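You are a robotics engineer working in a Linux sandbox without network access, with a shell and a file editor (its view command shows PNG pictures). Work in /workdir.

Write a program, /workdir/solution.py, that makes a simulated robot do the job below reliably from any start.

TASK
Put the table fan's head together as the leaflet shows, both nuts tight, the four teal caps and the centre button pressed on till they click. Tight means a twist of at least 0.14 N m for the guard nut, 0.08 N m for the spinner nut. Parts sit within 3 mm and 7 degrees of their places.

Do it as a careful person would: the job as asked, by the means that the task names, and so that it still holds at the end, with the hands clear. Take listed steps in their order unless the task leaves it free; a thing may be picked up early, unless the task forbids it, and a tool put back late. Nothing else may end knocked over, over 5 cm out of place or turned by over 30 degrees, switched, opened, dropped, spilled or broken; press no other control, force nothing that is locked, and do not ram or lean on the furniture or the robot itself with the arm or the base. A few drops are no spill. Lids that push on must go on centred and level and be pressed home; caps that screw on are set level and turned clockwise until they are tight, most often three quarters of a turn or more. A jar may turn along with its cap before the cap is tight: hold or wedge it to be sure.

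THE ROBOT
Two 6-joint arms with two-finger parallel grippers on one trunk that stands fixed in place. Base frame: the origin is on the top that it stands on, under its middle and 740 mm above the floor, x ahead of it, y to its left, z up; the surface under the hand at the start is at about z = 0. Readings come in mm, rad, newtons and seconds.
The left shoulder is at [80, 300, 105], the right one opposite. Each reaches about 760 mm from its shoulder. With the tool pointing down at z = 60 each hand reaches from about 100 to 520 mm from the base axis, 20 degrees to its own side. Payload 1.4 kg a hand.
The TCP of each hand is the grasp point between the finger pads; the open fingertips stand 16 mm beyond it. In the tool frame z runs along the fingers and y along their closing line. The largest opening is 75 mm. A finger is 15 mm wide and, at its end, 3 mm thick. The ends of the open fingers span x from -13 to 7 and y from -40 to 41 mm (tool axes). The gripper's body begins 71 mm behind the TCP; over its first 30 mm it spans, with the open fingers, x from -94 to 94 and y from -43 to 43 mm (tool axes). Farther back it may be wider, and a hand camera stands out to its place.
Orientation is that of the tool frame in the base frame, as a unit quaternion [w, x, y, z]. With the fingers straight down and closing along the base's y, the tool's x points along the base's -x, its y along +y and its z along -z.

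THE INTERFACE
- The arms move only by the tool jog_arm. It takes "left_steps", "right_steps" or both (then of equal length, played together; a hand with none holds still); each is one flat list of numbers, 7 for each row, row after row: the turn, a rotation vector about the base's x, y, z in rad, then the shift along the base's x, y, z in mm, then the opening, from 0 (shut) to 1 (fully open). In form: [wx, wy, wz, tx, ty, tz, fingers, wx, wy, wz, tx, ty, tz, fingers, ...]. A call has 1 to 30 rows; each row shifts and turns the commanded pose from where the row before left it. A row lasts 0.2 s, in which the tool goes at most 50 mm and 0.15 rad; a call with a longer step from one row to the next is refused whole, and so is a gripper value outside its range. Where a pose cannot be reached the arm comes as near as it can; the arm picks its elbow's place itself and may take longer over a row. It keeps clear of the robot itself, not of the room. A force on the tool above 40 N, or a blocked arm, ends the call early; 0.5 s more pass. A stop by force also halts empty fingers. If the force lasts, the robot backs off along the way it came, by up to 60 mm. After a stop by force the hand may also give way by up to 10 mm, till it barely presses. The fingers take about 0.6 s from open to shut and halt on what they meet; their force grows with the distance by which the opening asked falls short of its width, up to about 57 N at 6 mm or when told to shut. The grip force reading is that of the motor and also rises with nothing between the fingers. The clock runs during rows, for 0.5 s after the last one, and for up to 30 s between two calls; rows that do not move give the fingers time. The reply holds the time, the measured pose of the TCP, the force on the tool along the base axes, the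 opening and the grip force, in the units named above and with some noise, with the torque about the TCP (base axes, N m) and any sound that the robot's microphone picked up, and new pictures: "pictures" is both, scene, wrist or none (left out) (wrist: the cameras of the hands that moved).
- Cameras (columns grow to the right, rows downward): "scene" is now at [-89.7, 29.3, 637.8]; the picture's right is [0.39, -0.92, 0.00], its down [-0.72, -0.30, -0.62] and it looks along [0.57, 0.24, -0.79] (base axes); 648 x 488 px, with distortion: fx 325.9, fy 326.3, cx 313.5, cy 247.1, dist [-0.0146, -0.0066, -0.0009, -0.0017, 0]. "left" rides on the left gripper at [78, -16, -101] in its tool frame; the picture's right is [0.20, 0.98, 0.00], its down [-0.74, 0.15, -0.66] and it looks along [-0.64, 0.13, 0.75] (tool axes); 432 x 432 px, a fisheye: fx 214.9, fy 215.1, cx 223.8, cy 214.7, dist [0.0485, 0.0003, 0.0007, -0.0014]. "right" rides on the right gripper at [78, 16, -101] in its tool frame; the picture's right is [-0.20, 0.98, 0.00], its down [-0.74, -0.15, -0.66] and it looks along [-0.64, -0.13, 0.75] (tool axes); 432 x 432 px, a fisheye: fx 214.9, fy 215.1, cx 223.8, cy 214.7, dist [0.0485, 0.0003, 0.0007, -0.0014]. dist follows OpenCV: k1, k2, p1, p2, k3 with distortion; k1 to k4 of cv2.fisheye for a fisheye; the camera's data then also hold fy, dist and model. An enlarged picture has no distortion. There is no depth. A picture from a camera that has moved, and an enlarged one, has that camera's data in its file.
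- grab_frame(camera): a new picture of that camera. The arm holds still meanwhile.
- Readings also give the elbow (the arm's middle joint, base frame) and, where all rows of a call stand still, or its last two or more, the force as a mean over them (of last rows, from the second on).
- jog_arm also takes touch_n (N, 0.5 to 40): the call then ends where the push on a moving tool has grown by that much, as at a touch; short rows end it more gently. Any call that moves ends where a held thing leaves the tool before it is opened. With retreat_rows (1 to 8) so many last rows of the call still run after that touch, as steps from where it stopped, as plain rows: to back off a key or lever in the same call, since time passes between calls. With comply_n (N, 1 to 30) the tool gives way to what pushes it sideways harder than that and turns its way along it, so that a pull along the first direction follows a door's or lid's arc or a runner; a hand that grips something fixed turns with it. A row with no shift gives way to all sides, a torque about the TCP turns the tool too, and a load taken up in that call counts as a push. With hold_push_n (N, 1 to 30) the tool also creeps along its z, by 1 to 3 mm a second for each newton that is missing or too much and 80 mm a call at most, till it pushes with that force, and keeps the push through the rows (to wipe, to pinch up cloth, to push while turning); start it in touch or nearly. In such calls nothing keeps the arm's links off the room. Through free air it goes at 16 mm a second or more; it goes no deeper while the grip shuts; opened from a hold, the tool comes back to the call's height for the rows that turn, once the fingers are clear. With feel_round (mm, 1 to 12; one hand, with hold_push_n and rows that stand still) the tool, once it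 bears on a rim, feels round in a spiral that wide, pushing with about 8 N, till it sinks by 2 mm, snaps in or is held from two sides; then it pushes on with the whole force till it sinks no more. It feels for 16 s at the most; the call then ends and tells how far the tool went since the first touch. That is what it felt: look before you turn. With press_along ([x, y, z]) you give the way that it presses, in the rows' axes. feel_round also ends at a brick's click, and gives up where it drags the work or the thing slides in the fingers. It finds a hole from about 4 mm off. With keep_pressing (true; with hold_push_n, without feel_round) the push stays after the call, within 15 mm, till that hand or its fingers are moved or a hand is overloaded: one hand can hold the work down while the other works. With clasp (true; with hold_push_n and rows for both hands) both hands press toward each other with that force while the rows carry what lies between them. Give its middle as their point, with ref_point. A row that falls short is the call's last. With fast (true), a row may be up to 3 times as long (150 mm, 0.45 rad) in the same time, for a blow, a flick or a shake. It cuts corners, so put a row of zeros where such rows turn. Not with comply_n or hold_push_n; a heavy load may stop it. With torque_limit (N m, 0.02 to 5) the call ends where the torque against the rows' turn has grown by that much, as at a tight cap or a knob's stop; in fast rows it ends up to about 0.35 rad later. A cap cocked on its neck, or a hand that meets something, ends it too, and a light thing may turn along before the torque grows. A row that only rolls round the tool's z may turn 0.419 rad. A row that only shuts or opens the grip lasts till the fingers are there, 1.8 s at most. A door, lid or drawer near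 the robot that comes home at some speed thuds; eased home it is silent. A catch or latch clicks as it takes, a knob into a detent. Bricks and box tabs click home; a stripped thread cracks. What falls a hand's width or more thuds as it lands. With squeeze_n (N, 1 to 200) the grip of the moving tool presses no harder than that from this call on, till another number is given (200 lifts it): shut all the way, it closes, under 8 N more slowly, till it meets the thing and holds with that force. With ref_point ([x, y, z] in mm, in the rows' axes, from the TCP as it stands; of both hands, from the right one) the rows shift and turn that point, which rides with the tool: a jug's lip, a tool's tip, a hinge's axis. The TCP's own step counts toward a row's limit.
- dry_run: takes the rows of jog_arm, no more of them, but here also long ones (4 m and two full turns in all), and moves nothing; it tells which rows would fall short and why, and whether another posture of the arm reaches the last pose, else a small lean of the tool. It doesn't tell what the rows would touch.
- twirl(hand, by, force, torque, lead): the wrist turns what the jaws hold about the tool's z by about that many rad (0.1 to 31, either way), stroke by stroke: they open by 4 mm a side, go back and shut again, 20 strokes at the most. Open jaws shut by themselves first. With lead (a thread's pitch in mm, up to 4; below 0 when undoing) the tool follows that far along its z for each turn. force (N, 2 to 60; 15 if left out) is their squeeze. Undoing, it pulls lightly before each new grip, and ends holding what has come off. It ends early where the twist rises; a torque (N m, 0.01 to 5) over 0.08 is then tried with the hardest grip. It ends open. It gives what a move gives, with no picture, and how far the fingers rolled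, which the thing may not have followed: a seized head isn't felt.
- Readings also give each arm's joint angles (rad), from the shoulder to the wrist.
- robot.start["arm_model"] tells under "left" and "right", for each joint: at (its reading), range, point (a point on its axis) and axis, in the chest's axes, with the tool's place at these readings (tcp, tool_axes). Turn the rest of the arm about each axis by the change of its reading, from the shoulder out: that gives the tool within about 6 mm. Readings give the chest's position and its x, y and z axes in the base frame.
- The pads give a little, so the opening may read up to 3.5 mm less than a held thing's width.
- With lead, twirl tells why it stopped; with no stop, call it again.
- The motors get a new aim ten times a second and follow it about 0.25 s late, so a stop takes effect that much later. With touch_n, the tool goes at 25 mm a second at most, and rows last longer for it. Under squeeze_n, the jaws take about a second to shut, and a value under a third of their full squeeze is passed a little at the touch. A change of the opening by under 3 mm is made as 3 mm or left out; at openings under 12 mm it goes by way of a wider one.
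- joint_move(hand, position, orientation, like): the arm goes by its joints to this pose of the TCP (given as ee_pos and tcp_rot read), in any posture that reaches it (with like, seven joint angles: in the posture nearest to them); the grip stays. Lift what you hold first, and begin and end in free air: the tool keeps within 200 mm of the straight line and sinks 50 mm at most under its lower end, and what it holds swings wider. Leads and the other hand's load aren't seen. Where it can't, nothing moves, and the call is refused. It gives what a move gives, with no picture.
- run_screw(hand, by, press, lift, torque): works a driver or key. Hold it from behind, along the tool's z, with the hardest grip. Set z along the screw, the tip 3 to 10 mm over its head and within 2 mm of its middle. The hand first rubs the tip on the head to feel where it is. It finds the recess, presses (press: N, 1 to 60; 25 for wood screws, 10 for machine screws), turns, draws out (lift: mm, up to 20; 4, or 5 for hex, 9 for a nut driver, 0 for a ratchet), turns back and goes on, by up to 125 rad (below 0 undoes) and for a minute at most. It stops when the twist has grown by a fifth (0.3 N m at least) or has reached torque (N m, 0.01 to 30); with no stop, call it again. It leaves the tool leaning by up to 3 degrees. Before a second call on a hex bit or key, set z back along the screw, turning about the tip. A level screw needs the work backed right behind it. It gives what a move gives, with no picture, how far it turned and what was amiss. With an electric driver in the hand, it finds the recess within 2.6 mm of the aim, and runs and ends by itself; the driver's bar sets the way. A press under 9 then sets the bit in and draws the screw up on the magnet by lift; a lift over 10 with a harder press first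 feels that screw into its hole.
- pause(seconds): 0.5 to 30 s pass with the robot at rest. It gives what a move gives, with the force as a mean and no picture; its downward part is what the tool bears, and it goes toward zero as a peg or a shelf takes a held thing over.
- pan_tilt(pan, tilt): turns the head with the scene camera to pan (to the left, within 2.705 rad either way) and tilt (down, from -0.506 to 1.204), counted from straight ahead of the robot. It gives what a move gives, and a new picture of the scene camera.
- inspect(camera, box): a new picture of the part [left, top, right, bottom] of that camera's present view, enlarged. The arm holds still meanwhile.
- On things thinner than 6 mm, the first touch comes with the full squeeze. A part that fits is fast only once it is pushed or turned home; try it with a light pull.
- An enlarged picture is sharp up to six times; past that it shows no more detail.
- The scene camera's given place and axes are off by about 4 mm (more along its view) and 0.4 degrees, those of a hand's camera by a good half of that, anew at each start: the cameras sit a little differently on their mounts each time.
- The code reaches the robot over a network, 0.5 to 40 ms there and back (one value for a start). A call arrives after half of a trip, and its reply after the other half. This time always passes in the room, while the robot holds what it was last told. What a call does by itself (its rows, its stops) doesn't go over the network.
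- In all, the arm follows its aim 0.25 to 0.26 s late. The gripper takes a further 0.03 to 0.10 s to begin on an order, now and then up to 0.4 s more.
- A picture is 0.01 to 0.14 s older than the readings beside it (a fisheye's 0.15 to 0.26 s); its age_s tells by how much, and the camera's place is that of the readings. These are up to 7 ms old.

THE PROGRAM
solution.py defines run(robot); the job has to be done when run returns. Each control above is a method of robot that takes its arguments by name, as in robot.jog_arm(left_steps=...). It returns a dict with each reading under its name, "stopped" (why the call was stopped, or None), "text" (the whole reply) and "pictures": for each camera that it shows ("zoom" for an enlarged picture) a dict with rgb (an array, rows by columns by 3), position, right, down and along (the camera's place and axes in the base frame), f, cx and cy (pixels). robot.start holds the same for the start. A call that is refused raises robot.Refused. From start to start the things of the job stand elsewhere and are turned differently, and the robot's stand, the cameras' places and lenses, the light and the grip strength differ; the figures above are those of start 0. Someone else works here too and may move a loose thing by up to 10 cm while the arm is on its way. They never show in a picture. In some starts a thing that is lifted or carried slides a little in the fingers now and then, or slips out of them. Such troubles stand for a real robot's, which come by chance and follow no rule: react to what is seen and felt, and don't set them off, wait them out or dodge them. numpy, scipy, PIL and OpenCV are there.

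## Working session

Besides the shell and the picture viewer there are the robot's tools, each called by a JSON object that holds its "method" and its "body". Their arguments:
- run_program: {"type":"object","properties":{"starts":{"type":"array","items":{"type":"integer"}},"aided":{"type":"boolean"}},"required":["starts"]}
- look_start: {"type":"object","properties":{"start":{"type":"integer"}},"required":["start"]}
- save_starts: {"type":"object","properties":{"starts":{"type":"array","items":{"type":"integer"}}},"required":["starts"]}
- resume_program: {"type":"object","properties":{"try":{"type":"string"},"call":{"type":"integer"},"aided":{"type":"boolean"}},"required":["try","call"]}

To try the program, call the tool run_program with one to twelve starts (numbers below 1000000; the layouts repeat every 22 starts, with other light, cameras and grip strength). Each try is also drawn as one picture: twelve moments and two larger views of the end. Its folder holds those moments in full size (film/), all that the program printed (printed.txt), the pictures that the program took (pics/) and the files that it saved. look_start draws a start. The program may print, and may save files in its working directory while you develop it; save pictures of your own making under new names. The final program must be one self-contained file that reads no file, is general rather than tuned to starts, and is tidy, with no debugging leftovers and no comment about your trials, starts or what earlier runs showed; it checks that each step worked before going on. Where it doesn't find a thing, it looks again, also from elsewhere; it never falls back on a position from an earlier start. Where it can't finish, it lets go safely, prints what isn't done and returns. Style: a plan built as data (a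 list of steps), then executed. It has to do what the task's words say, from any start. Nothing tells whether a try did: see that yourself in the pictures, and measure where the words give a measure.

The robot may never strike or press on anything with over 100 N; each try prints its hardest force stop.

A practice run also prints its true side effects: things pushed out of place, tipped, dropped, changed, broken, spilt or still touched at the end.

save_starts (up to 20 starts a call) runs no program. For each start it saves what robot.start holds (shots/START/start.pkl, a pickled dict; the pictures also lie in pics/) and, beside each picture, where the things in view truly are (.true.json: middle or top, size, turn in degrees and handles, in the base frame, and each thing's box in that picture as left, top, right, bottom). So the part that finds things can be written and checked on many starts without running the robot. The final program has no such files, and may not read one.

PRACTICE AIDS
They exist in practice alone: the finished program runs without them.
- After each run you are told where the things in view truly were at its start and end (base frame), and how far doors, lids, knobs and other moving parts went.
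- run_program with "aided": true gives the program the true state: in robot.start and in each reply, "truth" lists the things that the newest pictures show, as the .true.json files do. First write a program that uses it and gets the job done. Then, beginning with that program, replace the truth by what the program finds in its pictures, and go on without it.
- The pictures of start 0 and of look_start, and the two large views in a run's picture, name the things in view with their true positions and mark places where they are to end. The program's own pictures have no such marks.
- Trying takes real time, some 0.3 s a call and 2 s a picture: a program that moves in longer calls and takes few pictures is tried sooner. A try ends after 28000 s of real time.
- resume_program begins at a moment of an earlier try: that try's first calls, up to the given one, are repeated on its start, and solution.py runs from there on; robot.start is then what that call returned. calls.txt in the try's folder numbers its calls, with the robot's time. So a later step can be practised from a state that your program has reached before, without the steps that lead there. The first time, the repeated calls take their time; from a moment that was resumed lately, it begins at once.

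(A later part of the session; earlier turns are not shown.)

```bash
cd /workdir; grep -h -B6 -A3 "lost" runs/064_start112/log.txt | cut -c1-160 | head -40; echo; grep -h -B4 -A4 blocked runs/064_start1{15,25,26}/log.txt | cut -c1-200 | head -40; echo; grep -n "==\| feel\| over" runs/064_start123/log.txt | awk '/feel/{n++; next} {if(n) print "   feel x" n; n=0; print}' | cut -c1-110 | sed -n 1,60p
```

```text
[156]  host 0.53 [0.33 0.07 -0.04 0.10 0.09 -0.04]
[156]  on spinner nut 0.73 [-0.13 -0.11 6.15] tilt 0.4 yaw -7.3
[156]  stroke 0 t657 tip [520.02 94.52 129.83] az-80.0 lean36.3 w24.6 g10.1 F [-0.32 0.50 0.39] M [0.05 0.08 0.01]
[156]  stroke 1 t666 tip [520.56 92.85 128.81] az-80.5 lean36.6 w25.1 g13.7 F [-0.68 0.04 0.45] M [0.01 0.01 -0.06]
[156]  stroke 2 t676 tip [520.83 93.97 127.13] az-80.4 lean36.5 w24.6 g13.0 F [0.26 0.31 0.36] M [0.02 0.07 -0.03]
[156]  stroke 3 t685 tip [519.73 94.18 123.71] az-80.5 lean35.9 w24.8 g13.5 F [-0.33 -0.12 -0.01] M [0.03 0.10 -0.01]
[158]  host lost 0.33
[158]  on spinner nut 0.72 [0.51 -0.01 4.80] tilt 0.3 yaw 15.1
[158]  stroke 4 t697 tip [520.82 93.88 125.49] az-79.8 lean37.0 w25.3 g13.8 F [0.76 0.04 1.03] M [0.02 0.13 0.01]
[158]  stroke 5 t706 tip [521.34 94.20 125.12] az-79.9 lean36.5 w24.8 g13.0 F [0.10 -0.09 1.00] M [0.04 0.01 0.00]
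[158]  stroke 6 t716 tip [521.26 94.72 124.48] az-80.1 lean36.6 w24.6 g12.4 F [0.22 -0.08 0.56] M [0.04 0.18 0.05]
[158]  stroke 7 t725 tip [521.32 93.30 124.24] az-80.0 lean36.6 w25.1 g13.7 F [0.81 0.01 1.05] M [0.00 0.06 0.01]
[160]  host lost 0.31
[160]  on spinner nut 0.75 [0.15 -0.27 3.77] tilt 0.4 yaw 0.5
[160]  stroke 8 t736 tip [521.16 94.41 122.97] az-80.1 lean36.5 w25.1 g13.6 F [-0.85 -0.22 -0.10] M [0.01 -0.08 0.02]
[160]  stroke 9 t746 tip [521.24 94.01 120.78] az-79.8 lean36.7 w24.6 g12.8 F [0.91 0.11 0.27] M [0.04 0.14 0.00]
--
[162]  host 0.31 [0.85 -0.06 0.25 0.04 0.03 -0.07]
[162]  on spinner nut 0.69 [-0.22 -0.26 2.35] tilt 0.3 yaw -13.2
[162]  stroke 12 t775 tip [521.57 94.30 122.59] az-79.9 lean36.3 w24.8 g12.6 F [-1.99 -0.23 -1.15] M [0.05 -0.01 -0.01]
[162]  stroke 13 t784 tip [521.47 93.76 121.69] az-79.9 lean36.9 w24.6 g12.9 F [-0.54 -0.12 -0.12] M [0.04 0.12 0.03]
[162]  stroke 14 t794 tip [521.43 93.68 121.01] az-80.1 lean36.9 w25.1 g13.5 F [1.30 -0.48 0.92] M [0.05 0.11 0.04]
[162]  stroke 15 t803 tip [521.24 92.91 120.84] az-79.9 lean36.6 w25.3 g13.3 F [-1.89 0.47 -0.55] M [-0.02 0.01 0.01]
[164]  host lost 0.32
[164]  on spinner nut 0.71 [-0.04 -0.26 1.01] tilt 0.4 yaw 9.6
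[164]  stroke 16 t815 tip [521.23 93.58 120.93] az-79.7 lean36.7 w24.6 g12.6 F [0.85 -0.04 1.16] M [-0.05 0.07 -0.01]
[164]  stroke 17 t824 tip [521.31 94.34 120.56] az-79.9 lean36.2 w24.8 g13.1 F [-0.35 0.02 0.63] M [0.07 0.10 0.02]

[200]  push 9.0 t960 tip [567.01 44.61 114.65] az9.7 lean46.2 w14.0 g22.9 F [0.37 -0.37 9.18] M [0.04 -0.07 0.00]
[200]  push 11.0 t961 tip [566.76 45.16 113.09] az9.7 lean46.4 w14.0 g23.3 F [0.64 -0.53 11.09] M [0.06 -0.09 0.04]
[200]  push 13.0 t963 tip [566.64 44.90 112.10] az9.7 lean46.5 w14.0 g23.0 F [1.03 -1.27 14.65] M [0.15 -0.02 0.09]
[200]  push 15.0 t965 tip [566.45 44.53 110.92] az9.9 lean46.5 w14.0 g22.4 F [1.00 -1.45 15.19] M [0.17 0.03 0.07]
[200]    >> ['stops so far: 1', 'stopped in row 6 (left hand): the arm was blocked (hand on something outside); the commanded pose is now the m']
[200]    >> ['stops so far: 1']
[200]    >> ['stops so far: 1']
[200]    >> ['stops so far: 1']
[201]  anew 0.93 [-0.40 -1.83 8.53]
--
[183]  push 7.0 t929 tip [572.20 34.41 115.54] az9.8 lean48.4 w14.0 g22.4 F [0.76 -0.58 8.40] M [0.02 -0.06 0.03]
[183]  push 9.0 t931 tip [571.82 34.29 113.76] az9.9 lean48.5 w14.0 g21.7 F [0.15 -0.07 10.34] M [0.06 -0.09 0.03]
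[183]  push 11.0 t932 tip [571.78 34.47 112.47] az9.7 lean48.6 w14.0 g21.6 F [1.20 -0.96 13.10] M [0.18 0.04 0.08]
[183]  push 13.0 t934 tip [572.78 35.25 111.16] az9.9 lean48.6 w14.0 g21.5 F [0.55 -0.37 14.96] M [0.23 0.00 0.05]
[183]    >> ['stops so far: 1', 'stopped in row 6 (left hand): the arm was blocked (hand on something outside); the commanded pose is now the m']
[183]    >> ['stops so far: 1']
[183]    >> ['stops so far: 1']
[183]    >> ['stops so far: 1']
[184]  anew 0.88 [-0.25 -2.71 7.95]
--
[192]  push 7.0 t960 tip [580.88 38.51 117.10] az10.5 lean47.3 w14.0 g20.7 F [0.13 -0.04 8.04] M [0.00 -0.05 -0.02]
[192]  push 9.0 t961 tip [581.26 38.71 115.64] az10.6 lean47.2 w14.0 g20.8 F [0.57 -0.54 10.08] M [0.12 -0.09 0.08]
[192]  push 11.0 t963 tip [580.78 39.80 114.26] az10.6 lean47.3 w14.0 g20.7 F [0.66 -0.82 12.71] M [0.15 -0.04 0.06]
[192]  push 13.0 t965 tip [580.81 39.71 113.60] az10.8 lean47.4 w14.0 g20.5 F [0.52 -0.35 15.18] M [0.14 -0.07 0.09]
[192]    >> ['stops so far: 1', 'stopped in row 6 (left hand): the arm was blocked (hand on something outside); the commanded pose is now the m']
[192]    >> ['stops so far: 1']
[192]    >> ['stops so far: 1']
[192]    >> ['stops so far: 1']
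[193]  anew 0.79 [-0.41 -2.12 8.77]

1:[0] == find the housing call 2 t1 wall1 cpu1
3:[2] == learn the arm's errors call 7 t3 wall7 cpu1
14:[13] == find the parts call 49 t35 wall47 cpu4
48:[50] == clear the way for the guards call 84 t58 wall113 cpu14
73:[66] == put the rear guard on call 135 t123 wall199 cpu25
94:[81]  over [1.50 -0.96 49.29] yaw 0.1 t184 tip [438.10 162.91 157.56] az-11.4 lean52.7 w4.8 g57.0 F [0.10 0
106:[89]  over [0.75 -0.43 10.27] yaw -0.2 t201 tip [437.63 163.97 118.60] az-11.3 lean52.4 w4.8 g56.6 F [-0.7
124:[101]  over [0.41 0.55 2.56] yaw 0.1 t239 tip [436.76 164.21 110.31] az-11.4 lean52.4 w4.5 g57.0 F [-0.13 
   feel x10
137:[103]  over [-0.25 0.26 0.70] yaw -1.6 t261 tip [438.60 165.80 109.96] az-13.4 lean51.6 w4.5 g56.8 F [-3.3
141:[105] == start the guard nut call 252 t265 wall412 cpu46
157:[116]  over [0.15 0.57 45.49] yaw 26.3 t302 tip [500.92 100.58 125.97] az13.2 lean28.9 w38.0 g28.6 F [0.50
166:[122]  over [-0.03 0.15 8.01] yaw 26.3 t319 tip [501.64 100.33 87.60] az13.6 lean28.5 w38.0 g27.8 F [1.00 
170:[122] == tighten the guard nut call 307 t332 wall497 cpu54
210:[134] == put the spacer on call 382 t551 wall901 cpu60
226:[143]  over [-0.93 0.24 34.16] yaw -19.0 t590 tip [500.29 99.93 124.50] az-24.2 lean29.7 w14.0 g22.5 F [-0
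230:[145] == put the propeller on call 427 t605 wall998 cpu65
252:[160]  over [-0.80 1.00 26.96] yaw 17.4 t664 tip [500.22 100.45 141.22] az-24.6 lean41.4 w28.0 g33.8 F [-0
   feel x1
256:[162]  over [-0.84 0.63 23.72] yaw 17.4 t666 tip [500.52 99.42 138.35] az-24.8 lean40.6 w28.0 g33.6 F [1.7
260:[164] == start the spinner nut call 488 t681 wall1176 cpu75
279:[177]  over [-0.45 -0.22 6.54] yaw 26.9 t729 tip [502.51 99.98 127.73] az20.1 lean37.3 w25.0 g27.3 F [0.30
283:[177] == tighten the spinner nut call 536 t741 wall1313 cpu81
321:[189] == put the front guard on call 610 t949 wall1726 cpu87
340:[202]  over [-0.11 0.35 9.05] yaw -0.1 t991 tip [500.82 97.71 153.89] az-51.6 lean32.6 w42.0 g33.7 F [-1.3
344:[204] == press cap 1 on call 655 t1002 wall1839 cpu96
366:[217]  over [-0.31 0.01 1.45] yaw 23.8 t1066 tip [564.78 33.94 120.12] az9.3 lean46.1 w14.0 g22.8 F [-0.37
373:[217] == press cap 2 on call 705 t1083 wall2040 cpu118
389:[226]  over [-0.25 -0.06 6.27] yaw 8.0 t1129 tip [566.54 163.46 125.10] az-22.7 lean33.1 w14.0 g21.8 F [0.
397:[226] == press cap 3 on call 749 t1152 wall2183 cpu133
418:[237]  over [-0.90 0.65 9.74] yaw 12.4 t1217 tip [435.09 33.19 129.25] az-86.8 lean33.2 w14.0 g21.3 F [-0.
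   feel x10
431:[239]  over [-0.27 0.62 9.30] yaw 13.0 t1238 tip [435.93 32.31 128.85] az-86.3 lean32.5 w14.0 g21.3 F [-0.
   feel x10
444:[241]  over [-0.36 0.27 9.61] yaw 14.0 t1260 tip [435.98 31.91 129.04] az-85.4 lean32.6 w14.0 g21.1 F [-0.
   feel x10
457:[243]  over [-0.34 0.43 9.43] yaw 14.4 t1283 tip [436.11 31.83 128.74] az-84.7 lean32.8 w14.0 g20.8 F [-0.
466:[249]  over [-0.11 1.02 6.47] yaw 14.3 t1304 tip [437.86 34.59 126.50] az-84.7 lean34.3 w14.0 g20.5 F [1.0
474:[249] == press cap 4 on call 858 t1325 wall2704 cpu169
501:[264]  over [1.03 -0.47 5.67] yaw -30.0 t1401 tip [436.32 163.82 121.96] az-41.8 lean46.8 w14.0 g20.9 F [-
507:[264] == press the centre button on call 925 t1422 wall2952 cpu191
532:[287]  over [0.00 -0.41 1.29] yaw -26.2 t1481 tip [501.50 98.28 152.80] az-24.5 lean29.9 w32.5 g32.5 F [-0
537:[287] == take the hand clear call 979 t1492 wall3052 cpu203
539:[288] == end wall3056 cpu203
```

{"method": "run_program", "body": {"starts": [130,152,110,111,114,116,117,118,120,124,127,129]}}

```text
start 130: the program ran to its end; ended at 1310 s after 854 calls; force stops 0; side effects: none; picture: runs/067_start130/film.png
truly, at the start (base frame, mm): rear guard middle [774.0, 79.0, 49.0], turned -168.0 degrees; shaft spacer middle [535.0, 261.0, 24.0], turned -180.0 degrees; fan propeller middle [711.0, 265.0, 21.0], turned 89.0 degrees; front guard middle [260.0, 83.0, 32.0], turned -180.0 degrees; guard nut middle [474.0, 187.0, 17.0], turned 97.0 degrees; spinner nut middle [387.0, 204.0, 20.0], turned 100.0 degrees; guard cap middle [382.0, 100.0, 18.0], turned -29.0 degrees; guard cap middle [346.0, 220.0, 18.0], turned -22.0 degrees; guard cap middle [420.0, 159.0, 18.0], turned -22.0 degrees; guard cap middle [412.0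, 245.0, 18.0], turned 118.0 degrees; centre button middle [248.0, 299.0, 18.0], turned -80.0 degrees; fan job board middle [511.0, 147.0, 21.0], turned -180.0 degrees; fan housing middle [511.0, 102.0, 69.0], turned 180.0 degrees
truly, at the end (base frame, mm): rear guard middle [511.0, 102.0, 97.0], turned -178.0 degrees; fan propeller middle [516.0, 104.0, 108.0], turned 70.0 degrees; front guard middle [511.0, 102.0, 128.0], turned -178.0 degrees; guard nut middle [511.0, 102.0, 82.0], turned 40.0 degrees; spinner nut middle [511.0, 102.0, 127.0], turned 139.0 degrees; guard cap middle [578.0, 40.0, 117.0], turned 23.0 degrees; guard cap middle [444.0, 163.0, 117.0], turned -47.0 degrees; guard cap middle [449.0, 35.0, 117.0], turned -80.0 degrees; guard cap middle [573.0, 168.0, 117.0], turned 107.0 degrees; centre button middle [511.0, 102.0, 150.0], turned -134.0 degrees; fan job board middle [511.0, 146.0, 21.0], turned -180.0 degrees; fan housing middle [511.0, 102.0, 69.0], turned -179.0 degrees
[249] The fan's head is put together.

start 152: the program ran to its end; ended at 1273 s after 852 calls; force stops 0; side effects: none; picture: runs/067_start152/film.png
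truly, at the start (base frame, mm): rear guard middle [774.0, 79.0, 49.0], turned -168.0 degrees; shaft spacer middle [535.0, 261.0, 24.0], turned -180.0 degrees; fan propeller middle [711.0, 265.0, 21.0], turned 89.0 degrees; front guard middle [260.0, 83.0, 32.0], turned -180.0 degrees; guard nut middle [474.0, 187.0, 17.0], turned 97.0 degrees; spinner nut middle [387.0, 204.0, 20.0], turned 100.0 degrees; guard cap middle [382.0, 100.0, 18.0], turned -29.0 degrees; guard cap middle [346.0, 220.0, 18.0], turned -22.0 degrees; guard cap middle [420.0, 159.0, 18.0], turned -22.0 degrees; guard cap middle [412.0, 245.0, 18.0], turned 118.0 degrees; centre button middle [248.0, 299.0, 18.0], turned -80.0 degrees; fan job board middle [511.0, 147.0, 21.0], turned -180.0 degrees; fan housing middle [511.0, 102.0, 69.0], turned 180.0 degrees
truly, at the end (base frame, mm): rear guard middle [511.0, 101.0, 97.0], turned -180.0 degrees; fan propeller middle [516.0, 103.0, 108.0], turned 69.0 degrees; front guard middle [511.0, 102.0, 128.0], turned -180.0 degrees; guard nut middle [511.0, 101.0, 82.0], turned 39.0 degrees; spinner nut middle [511.0, 101.0, 127.0], turned 139.0 degrees; guard cap middle [576.0, 37.0, 117.0], turned 12.0 degrees; guard cap middle [575.0, 166.0, 117.0], turned -30.0 degrees; guard cap middle [446.0, 165.0, 117.0], turned -43.0 degrees; guard cap middle [447.0, 37.0, 117.0], turned 49.0 degrees; centre button middle [511.0, 102.0, 150.0], turned -133.0 degrees; fan job board middle [511.0, 147.0, 21.0], turned -180.0 degrees; fan housing middle [511.0, 101.0, 69.0], turned 179.0 degrees
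[255] The fan's head is put together.

start 110: the program ran to its end; ended at 1280 s after 836 calls; force stops 0; side effects: none; picture: runs/067_start110/film.png
truly, at the start (base frame, mm): rear guard middle [775.0, 83.0, 35.0], turned -180.0 degrees; shaft spacer middle [535.0, 260.0, 24.0], turned -180.0 degrees; fan propeller middle [642.0, 231.0, 21.0], turned 180.0 degrees; front guard middle [221.0, 73.0, 32.0], turned 77.0 degrees; guard nut middle [490.0, 205.0, 17.0], turned 180.0 degrees; spinner nut middle [357.0, 158.0, 20.0], turned -179.0 degrees; guard cap middle [386.0, 199.0, 18.0], turned -38.0 degrees; guard cap middle [357.0, 261.0, 18.0], turned -67.0 degrees; guard cap middle [420.0, 123.0, 18.0], turned 45.0 degrees; guard cap middle [345.0, 224.0, 18.0], turned 142.0 degrees; centre button middle [228.0, 245.0, 18.0], turned 93.0 degrees; fan head leaflet middle [500.0, -171.0, 133.0], turned 177.0 degrees; fan job board middle [510.0, 145.0, 21.0], turned 180.0 degrees; fan housing middle [510.0, 100.0, 69.0], turned 180.0 degrees
truly, at the end (base frame, mm): rear guard middle [510.0, 100.0, 97.0], turned -178.0 degrees; fan propeller middle [510.0, 106.0, 108.0], turned 148.0 degrees; front guard middle [510.0, 100.0, 128.0], turned 92.0 degrees; guard nut middle [510.0, 100.0, 82.0], turned 95.0 degrees; spinner nut middle [510.0, 100.0, 127.0], turned -133.0 degrees; guard cap middle [448.0, 34.0, 117.0], turned -97.0 degrees; guard cap middle [444.0, 162.0, 117.0], turned -114.0 degrees; guard cap middle [577.0, 38.0, 117.0], turned 93.0 degrees; guard cap middle [572.0, 167.0, 117.0], turned 134.0 degrees; centre button middle [510.0, 100.0, 150.0], turned 133.0 degrees; fan head leaflet middle [500.0, -171.0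, 133.0], turned 177.0 degrees; fan job board middle [510.0, 145.0, 21.0], turned 180.0 degrees; fan housing middle [510.0, 100.0, 69.0], turned -180.0 degrees
[238] The fan's head is put together.

start 111: the program ran to its end; ended at 1228 s after 809 calls; force stops 0; side effects: none; picture: runs/067_start111/film.png
truly, at the start (base frame, mm): rear guard middle [775.0, 83.0, 35.0], turned 180.0 degrees; shaft spacer middle [535.0, 260.0, 24.0], turned -180.0 degrees; fan propeller middle [642.0, 231.0, 21.0], turned 180.0 degrees; front guard middle [169.0, 112.0, 32.0], turned -5.0 degrees; guard nut middle [522.0, 202.0, 17.0], turned 27.0 degrees; spinner nut middle [305.0, 200.0, 20.0], turned -125.0 degrees; guard cap middle [470.0, 265.0, 18.0], turned 180.0 degrees; guard cap middle [414.0, 138.0, 18.0], turned 44.0 degrees; guard cap middle [371.0, 122.0, 18.0], turned -102.0 degrees; guard cap middle [303.0, 265.0, 18.0], turned 44.0 degrees; centre button middle [227.0, 258.0, 18.0], turned -55.0 degrees; fan head leaflet middle [467.0, -166.0, 133.0], turned 178.0 degrees; fan job board middle [510.0, 145.0, 21.0], turned 180.0 degrees; fan housing middle [510.0, 100.0, 69.0], turned 180.0 degrees
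truly, at the end (base frame, mm): rear guard middle [510.0, 100.0, 97.0], turned -179.0 degrees; fan propeller middle [508.0, 105.0, 108.0], turned 165.0 degrees; front guard middle [510.0, 100.0, 128.0], turned 1.0 degrees; guard nut middle [510.0, 100.0, 82.0], turned -60.0 degrees; spinner nut middle [510.0, 100.0, 127.0], turned -82.0 degrees; guard cap middle [573.0, 166.0, 117.0], turned -135.0 degrees; guard cap middle [576.0, 37.0, 117.0], turned 85.0 degrees; guard cap middle [445.0, 163.0, 117.0], turned -113.0 degrees; guard cap middle [447.0, 34.0, 117.0], turned -34.0 degrees; centre button middle [510.0, 100.0, 150.0], turned -109.0 degrees; fan head leaflet middle [467.0, -166.0, 133.0], turned 178.0 degrees; fan job board middle [510.0, 145.0, 21.0], turned 180.0 degrees; fan housing middle [510.0, 100.0, 69.0], turned 180.0 degrees
[240] The fan's head is put together.

start 114: the program ran to its end; ended at 1191 s after 759 calls; force stops 0; side effects: none; picture: runs/067_start114/film.png
truly, at the start (base frame, mm): rear guard middle [775.0, 83.0, 35.0], turned 180.0 degrees; shaft spacer middle [535.0, 260.0, 24.0], turned -180.0 degrees; fan propeller middle [701.0, 275.0, 21.0], turned 123.0 degrees; front guard middle [192.0, 43.0, 32.0], turned 2.0 degrees; guard nut middle [490.0, 205.0, 17.0], turned -180.0 degrees; spinner nut middle [369.0, 193.0, 20.0], turned -85.0 degrees; guard cap middle [382.0, 152.0, 18.0], turned -175.0 degrees; guard cap middle [294.0, 192.0, 18.0], turned 151.0 degrees; guard cap middle [362.0, 100.0, 18.0], turned -174.0 degrees; guard cap middle [415.0, 249.0, 18.0], turned 83.0 degrees; centre button middle [243.0, 199.0, 18.0], turned -177.0 degrees; fan head leaflet middle [548.0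, -165.0, 133.0], turned 173.0 degrees; fan job board middle [510.0, 145.0, 21.0], turned 180.0 degrees; fan housing middle [510.0, 100.0, 69.0], turned -180.0 degrees; stabiliser job board middle [510.0, -63.0, -173.0], turned 180.0 degrees
truly, at the end (base frame, mm): rear guard middle [510.0, 100.0, 97.0], turned -178.0 degrees; shaft spacer middle [511.0, 100.0, 93.0], turned 163.0 degrees; fan propeller middle [514.0, 104.0, 108.0], turned 103.0 degrees; front guard middle [510.0, 100.0, 128.0], turned 2.0 degrees; guard nut middle [510.0, 100.0, 82.0], turned 97.0 degrees; spinner nut middle [510.0, 100.0, 127.0], turned -43.0 degrees; guard cap middle [444.0, 161.0, 117.0], turned 152.0 degrees; guard cap middle [572.0, 166.0, 117.0], turned 155.0 degrees; guard cap middle [448.0, 33.0, 117.0], turned -115.0 degrees; guard cap middle [577.0, 38.0, 117.0], turned 111.0 degrees; centre button middle [510.0, 100.0, 150.0], turned 161.0 degrees; fan head leaflet middle [548.0, -165.0, 133.0], turned 173.0 degrees; fan job board middle [510.0, 145.0, 21.0], turned 180.0 degrees; fan housing middle [510.0, 100.0, 69.0], turned -180.0 degrees; stabiliser job board middle [510.0, -63.0, -173.0], turned 180.0 degrees
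[220] The fan's head is put together.

start 116: the program ran to its end; ended at 1349 s after 894 calls; force stops 0; side effects: none; picture: runs/067_start116/film.png
truly, at the start (base frame, mm): rear guard middle [775.0, 83.0, 35.0], turned 180.0 degrees; shaft spacer middle [535.0, 260.0, 24.0], turned -180.0 degrees; fan propeller middle [749.0, 266.0, 21.0], turned 60.0 degrees; front guard middle [169.0, 121.0, 32.0], turned 90.0 degrees; guard nut middle [514.0, 201.0, 17.0], turned 144.0 degrees; spinner nut middle [365.0, 194.0, 20.0], turned 163.0 degrees; guard cap middle [308.0, 152.0, 18.0], turned 106.0 degrees; guard cap middle [357.0, 124.0, 18.0], turned 21.0 degrees; guard cap middle [297.0, 255.0, 18.0], turned -133.0 degrees; guard cap middle [340.0, 265.0, 18.0], turned 111.0 degrees; centre button middle [230.0, 237.0, 18.0], turned 171.0 degrees; fan head leaflet middle [464.0, -173.0, 133.0], turned -177.0 degrees; fan job board middle [510.0, 145.0, 21.0], turned -180.0 degrees; fan housing middle [510.0, 100.0, 69.0], turned -180.0 degrees
truly, at the end (base frame, mm): rear guard middle [510.0, 100.0, 97.0], turned -178.0 degrees; shaft spacer middle [510.0, 100.0, 93.0], turned -177.0 degrees; fan propeller middle [512.0, 105.0, 108.0], turned 118.0 degrees; front guard middle [510.0, 100.0, 128.0], turned 93.0 degrees; guard nut middle [510.0, 100.0, 82.0], turned 58.0 degrees; spinner nut middle [510.0, 100.0, 127.0], turned -156.0 degrees; guard cap middle [571.0, 167.0, 117.0], turned 118.0 degrees; guard cap middle [448.0, 33.0, 117.0], turned 61.0 degrees; guard cap middle [443.0, 161.0, 117.0], turned 123.0 degrees; guard cap middle [577.0, 38.0, 117.0], turned 129.0 degrees; centre button middle [510.0, 100.0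, 150.0], turned 137.0 degrees; fan head leaflet middle [464.0, -173.0, 133.0], turned -177.0 degrees; fan job board middle [510.0, 145.0, 21.0], turned 180.0 degrees; fan housing middle [510.0, 100.0, 69.0], turned -179.0 degrees
[233] press cap 4 on: the arm was stopped: stopped in row 10 (left hand): the held thing left the tool
[267] The fan's head is put together.

start 117: the program ran to its end; ended at 1250 s after 834 calls; force stops 0; side effects: none; picture: runs/067_start117/film.png
truly, at the start (base frame, mm): rear guard middle [719.0, 65.0, 35.0], turned 177.0 degrees; shaft spacer middle [535.0, 260.0, 24.0], turned -180.0 degrees; fan propeller middle [706.0, 267.0, 21.0], turned 98.0 degrees; front guard middle [240.0, 100.0, 32.0], turned 96.0 degrees; guard nut middle [527.0, 200.0, 17.0], turned -105.0 degrees; spinner nut middle [439.0, 224.0, 20.0], turned 45.0 degrees; guard cap middle [384.0, 165.0, 18.0], turned 158.0 degrees; guard cap middle [337.0, 262.0, 18.0], turned 127.0 degrees; guard cap middle [369.0, 102.0, 18.0], turned 175.0 degrees; guard cap middle [423.0, 128.0, 18.0], turned -38.0 degrees; centre button middle [238.0, 290.0, 18.0], turned -128.0 degrees; fan head leaflet middle [410.0, -165.0, 133.0], turned 176.0 degrees; fan job board middle [510.0, 145.0, 21.0], turned -180.0 degrees; fan housing middle [510.0, 100.0, 69.0], turned -180.0 degrees
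truly, at the end (base frame, mm): rear guard middle [510.0, 100.0, 97.0], turned -178.0 degrees; shaft spacer middle [510.0, 100.0, 93.0], turned 161.0 degrees; fan propeller middle [515.0, 102.0, 108.0], turned 78.0 degrees; front guard middle [510.0, 100.0, 128.0], turned 92.0 degrees; guard nut middle [510.0, 99.0, 82.0], turned 165.0 degrees; spinner nut middle [510.0, 99.0, 127.0], turned 123.0 degrees; guard cap middle [576.0, 37.0, 117.0], turned -159.0 degrees; guard cap middle [573.0, 166.0, 117.0], turned 113.0 degrees; guard cap middle [444.0, 162.0, 117.0], turned 150.0 degrees; guard cap middle [448.0, 33.0, 117.0], turned -30.0 degrees; centre button middle [510.0, 100.0, 150.0], turned -58.0 degrees; fan head leaflet middle [410.0, -165.0, 133.0], turned 176.0 degrees; fan job board middle [510.0, 145.0, 21.0], turned 180.0 degrees; fan housing middle [510.0, 99.0, 69.0], turned -180.0 degrees
[239] The fan's head is put together.

start 118: the program ran to its end; ended at 1277 s after 850 calls; force stops 0; side effects: none; picture: runs/067_start118/film.png
truly, at the start (base frame, mm): rear guard middle [677.0, 70.0, 35.0], turned 79.0 degrees; shaft spacer middle [535.0, 260.0, 24.0], turned -180.0 degrees; fan propeller middle [638.0, 264.0, 21.0], turned -109.0 degrees; front guard middle [260.0, 83.0, 32.0], turned -180.0 degrees; guard nut middle [490.0, 205.0, 17.0], turned -180.0 degrees; spinner nut middle [440.0, 175.0, 20.0], turned 179.0 degrees; guard cap middle [294.0, 262.0, 18.0], turned 111.0 degrees; guard cap middle [405.0, 250.0, 18.0], turned 29.0 degrees; guard cap middle [341.0, 211.0, 18.0], turned 100.0 degrees; guard cap middle [377.0, 200.0, 18.0], turned 31.0 degrees; centre button middle [228.0, 256.0,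 18.0], turned -70.0 degrees; fan head leaflet middle [480.0, -165.0, 133.0], turned 180.0 degrees; fan job board middle [510.0, 145.0, 21.0], turned -180.0 degrees; fan housing middle [510.0, 100.0, 69.0], turned -180.0 degrees; stabiliser chassis middle [510.0, -75.0, -148.0], turned -180.0 degrees; stabiliser job board middle [510.0, -63.0, -173.0], turned 180.0 degrees
truly, at the end (base frame, mm): rear guard middle [510.0, 100.0, 97.0], turned 92.0 degrees; shaft spacer middle [510.0, 100.0, 93.0], turned 163.0 degrees; fan propeller middle [505.0, 100.0, 108.0], turned -128.0 degrees; front guard middle [511.0, 100.0, 128.0], turned -178.0 degrees; guard nut middle [510.0, 100.0, 82.0], turned 86.0 degrees; spinner nut middle [510.0, 100.0, 127.0], turned -142.0 degrees; guard cap middle [448.0, 34.0, 117.0], turned 92.0 degrees; guard cap middle [576.0, 37.0, 117.0], turned 65.0 degrees; guard cap middle [573.0, 166.0, 117.0], turned 84.0 degrees; guard cap middle [444.0, 162.0, 117.0], turned 2.0 degrees; centre button middle [511.0, 100.0, 150.0], turned -109.0 degrees; fan head leaflet middle [480.0, -165.0, 133.0], turned 180.0 degrees; fan job board middle [510.0, 145.0, 21.0], turned 180.0 degrees; fan housing middle [510.0, 100.0, 69.0], turned 180.0 degrees; stabiliser chassis middle [510.0, -75.0, -148.0], turned -180.0 degrees; stabiliser job board middle [510.0, -63.0, -173.0], turned 180.0 degrees
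[242] The fan's head is put together.

start 120: the program ran to its end; ended at 1361 s after 906 calls; force stops 0; side effects: none; picture: runs/067_start120/film.png
truly, at the start (base frame, mm): rear guard middle [775.0, 83.0, 35.0], turned -180.0 degrees; shaft spacer middle [535.0, 260.0, 24.0], turned -180.0 degrees; fan propeller middle [642.0, 231.0, 21.0], turned 180.0 degrees; front guard middle [260.0, 83.0, 32.0], turned 180.0 degrees; guard nut middle [452.0, 202.0, 17.0], turned 73.0 degrees; spinner nut middle [411.0, 139.0, 20.0], turned -56.0 degrees; guard cap middle [315.0, 271.0, 18.0], turned -15.0 degrees; guard cap middle [462.0, 271.0, 18.0], turned -35.0 degrees; guard cap middle [351.0, 269.0, 18.0], turned -169.0 degrees; guard cap middle [324.0, 197.0, 18.0], turned 125.0 degrees; fan head leaflet middle [509.0, -158.0, 133.0], turned 176.0 degrees; fan job board middle [510.0, 145.0, 21.0], turned 180.0 degrees; fan housing middle [510.0, 100.0, 69.0], turned 180.0 degrees; stabiliser chassis middle [510.0, -75.0, -148.0], turned -180.0 degrees; stabiliser job board middle [510.0, -63.0, -173.0], turned 180.0 degrees; transformer core middle [510.0, -78.0, -241.0], turned 180.0 degrees
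truly, at the end (base frame, mm): rear guard middle [510.0, 100.0, 97.0], turned -178.0 degrees; fan propeller middle [508.0, 105.0, 108.0], turned 165.0 degrees; front guard middle [510.0, 100.0, 128.0], turned -178.0 degrees; guard nut middle [510.0, 100.0, 82.0], turned -13.0 degrees; spinner nut middle [510.0, 100.0, 127.0], turned -11.0 degrees; guard cap middle [577.0, 38.0, 117.0], turned 2.0 degrees; guard cap middle [444.0, 162.0, 117.0], turned -73.0 degrees; guard cap middle [572.0, 166.0, 117.0], turned 173.0 degrees; guard cap middle [448.0, 34.0, 117.0], turned 62.0 degrees; centre button middle [510.0, 100.0, 150.0], turned 9.0 degrees; fan head leaflet middle [509.0, -158.0, 133.0], turned 176.0 degrees; fan job board middle [510.0, 145.0, 21.0], turned 180.0 degrees; fan housing middle [510.0, 100.0, 69.0], turned -180.0 degrees; stabiliser chassis middle [510.0, -75.0, -148.0], turned -180.0 degrees; stabiliser job board middle [510.0, -63.0, -173.0], turned 180.0 degrees; transformer core middle [510.0, -78.0, -241.0], turned 180.0 degrees
[189] put the front guard on: the arm was stopped: stopped in row 4 (left hand): the held thing left the tool
[268] The fan's head is put together.

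start 124: the program ran to its end; ended at 1435 s after 961 calls; force stops 0; side effects: none; picture: runs/067_start124/film.png
truly, at the start (base frame, mm): rear guard middle [775.0, 83.0, 35.0], turned 180.0 degrees; shaft spacer middle [535.0, 260.0, 24.0], turned -180.0 degrees; fan propeller middle [642.0, 231.0, 21.0], turned 180.0 degrees; front guard middle [289.0, 111.0, 32.0], turned -168.0 degrees; guard nut middle [519.0, 205.0, 17.0], turned -178.0 degrees; spinner nut middle [423.0, 133.0, 20.0], turned 27.0 degrees; guard cap middle [385.0, 253.0, 18.0], turned -20.0 degrees; guard cap middle [435.0, 175.0, 18.0], turned -64.0 degrees; guard cap middle [305.0, 237.0, 18.0], turned 3.0 degrees; guard cap middle [434.0, 224.0, 18.0], turned 157.0 degrees; centre button middle [161.0, 91.0, 18.0], turned -2.0 degrees; fan job board middle [510.0, 145.0, 21.0], turned 180.0 degrees; fan housing middle [510.0, 100.0, 69.0], turned 180.0 degrees; fan head leaflet middle [583.0, -147.0, 133.0], turned -177.0 degrees
truly, at the end (base frame, mm): rear guard middle [510.0, 100.0, 97.0], turned -179.0 degrees; fan propeller middle [508.0, 105.0, 108.0], turned 164.0 degrees; front guard middle [510.0, 99.0, 128.0], turned -179.0 degrees; guard nut middle [510.0, 100.0, 82.0], turned 87.0 degrees; spinner nut middle [510.0, 100.0, 127.0], turned 118.0 degrees; guard cap middle [446.0, 34.0, 117.0], turned -43.0 degrees; guard cap middle [573.0, 165.0, 117.0], turned -72.0 degrees; guard cap middle [575.0, 36.0, 117.0], turned 19.0 degrees; guard cap middle [445.0, 163.0, 117.0], turned 129.0 degrees; centre button middle [510.0, 99.0, 150.0], turned 20.0 degrees; fan head leaflet middle [583.0, -147.0, 133.0], turned -177.0 degrees; fan job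 board middle [510.0, 145.0, 21.0], turned 180.0 degrees; fan housing middle [510.0, 100.0, 69.0], turned 180.0 degrees
[261] The fan's head is put together.

start 127: the program ran to its end; ended at 1259 s after 845 calls; force stops 0; side effects: none; picture: runs/067_start127/film.png
truly, at the start (base frame, mm): rear guard middle [775.0, 83.0, 35.0], turned -180.0 degrees; shaft spacer middle [535.0, 260.0, 24.0], turned -180.0 degrees; fan propeller middle [642.0, 231.0, 21.0], turned 180.0 degrees; front guard middle [260.0, 83.0, 32.0], turned 180.0 degrees; guard nut middle [537.0, 187.0, 17.0], turned 147.0 degrees; spinner nut middle [398.0, 246.0, 20.0], turned -119.0 degrees; guard cap middle [365.0, 123.0, 18.0], turned -166.0 degrees; guard cap middle [409.0, 169.0, 18.0], turned -158.0 degrees; guard cap middle [346.0, 192.0, 18.0], turned -31.0 degrees; guard cap middle [309.0, 239.0, 18.0], turned 151.0 degrees; fan head leaflet middle [529.0, -183.0, 133.0], turned 178.0 degrees; fan job board middle [510.0, 145.0, 21.0], turned 180.0 degrees; fan housing middle [510.0, 100.0, 69.0], turned 180.0 degrees; stabiliser chassis middle [510.0, -75.0, -148.0], turned -180.0 degrees; stabiliser job board middle [510.0, -63.0, -173.0], turned 180.0 degrees
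truly, at the end (base frame, mm): rear guard middle [510.0, 100.0, 97.0], turned -178.0 degrees; fan propeller middle [508.0, 104.0, 108.0], turned 165.0 degrees; front guard middle [510.0, 100.0, 128.0], turned -178.0 degrees; guard nut middle [510.0, 100.0, 82.0], turned 120.0 degrees; spinner nut middle [510.0, 100.0, 127.0], turned -87.0 degrees; guard cap middle [448.0, 33.0, 117.0], turned 144.0 degrees; guard cap middle [577.0, 38.0, 117.0], turned -125.0 degrees; guard cap middle [444.0, 162.0, 117.0], turned -50.0 degrees; guard cap middle [572.0, 166.0, 117.0], turned 135.0 degrees; centre button middle [510.0, 100.0, 150.0], turned -157.0 degrees; fan head leaflet middle [529.0, -183.0, 133.0], turned 178.0 degrees; fan job board middle [510.0, 145.0, 21.0], turned 180.0 degrees; fan housing middle [510.0, 100.0, 69.0], turned -180.0 degrees; stabiliser chassis middle [510.0, -75.0, -148.0], turned -180.0 degrees; stabiliser job board middle [510.0, -63.0, -173.0], turned 180.0 degrees
[198] press cap 2 on: the arm was stopped: stopped in row 11 (left hand): the held thing left the tool
[252] The fan's head is put together.

start 129: the program ran to its end; ended at 1311 s after 852 calls; force stops 0; side effects: none; picture: runs/067_start129/film.png
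truly, at the start (base frame, mm): rear guard middle [775.0, 83.0, 35.0], turned 180.0 degrees; shaft spacer middle [535.0, 260.0, 24.0], turned -180.0 degrees; fan propeller middle [651.0, 251.0, 21.0], turned -86.0 degrees; front guard middle [260.0, 83.0, 32.0], turned 180.0 degrees; guard nut middle [460.0, 219.0, 17.0], turned 80.0 degrees; spinner nut middle [633.0, 106.0, 20.0], turned -104.0 degrees; guard cap middle [373.0, 148.0, 18.0], turned -161.0 degrees; guard cap middle [408.0, 136.0, 18.0], turned 118.0 degrees; guard cap middle [374.0, 111.0, 18.0], turned -93.0 degrees; guard cap middle [400.0, 184.0, 18.0], turned -99.0 degrees; centre button middle [239.0, 305.0, 18.0], turned 162.0 degrees; fan head leaflet middle [472.0, -177.0, 133.0], turned 176.0 degrees; fan job board middle [510.0, 145.0, 21.0], turned -180.0 degrees; fan housing middle [510.0, 100.0, 69.0], turned -180.0 degrees
truly, at the end (base frame, mm): rear guard middle [510.0, 100.0, 97.0], turned -178.0 degrees; fan propeller middle [506.0, 98.0, 108.0], turned -105.0 degrees; front guard middle [510.0, 99.0, 128.0], turned -178.0 degrees; guard nut middle [510.0, 100.0, 82.0], turned 56.0 degrees; spinner nut middle [510.0, 100.0, 127.0], turned -32.0 degrees; guard cap middle [448.0, 33.0, 117.0], turned 128.0 degrees; guard cap middle [572.0, 167.0, 117.0], turned 123.0 degrees; guard cap middle [444.0, 162.0, 117.0], turned -134.0 degrees; guard cap middle [577.0, 38.0, 117.0], turned -58.0 degrees; centre button middle [510.0, 100.0, 150.0], turned -166.0 degrees; fan head leaflet middle [472.0, -177.0, 133.0], turned 176.0 degrees; fan job board middle [510.0, 145.0, 21.0], turned 180.0 degrees; fan housing middle [510.0, 100.0, 69.0], turned -180.0 degrees
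[216] press cap 4 on: the arm was stopped: stopped in row 6 (left hand): the held thing left the tool
[242] The fan's head is put together.
```

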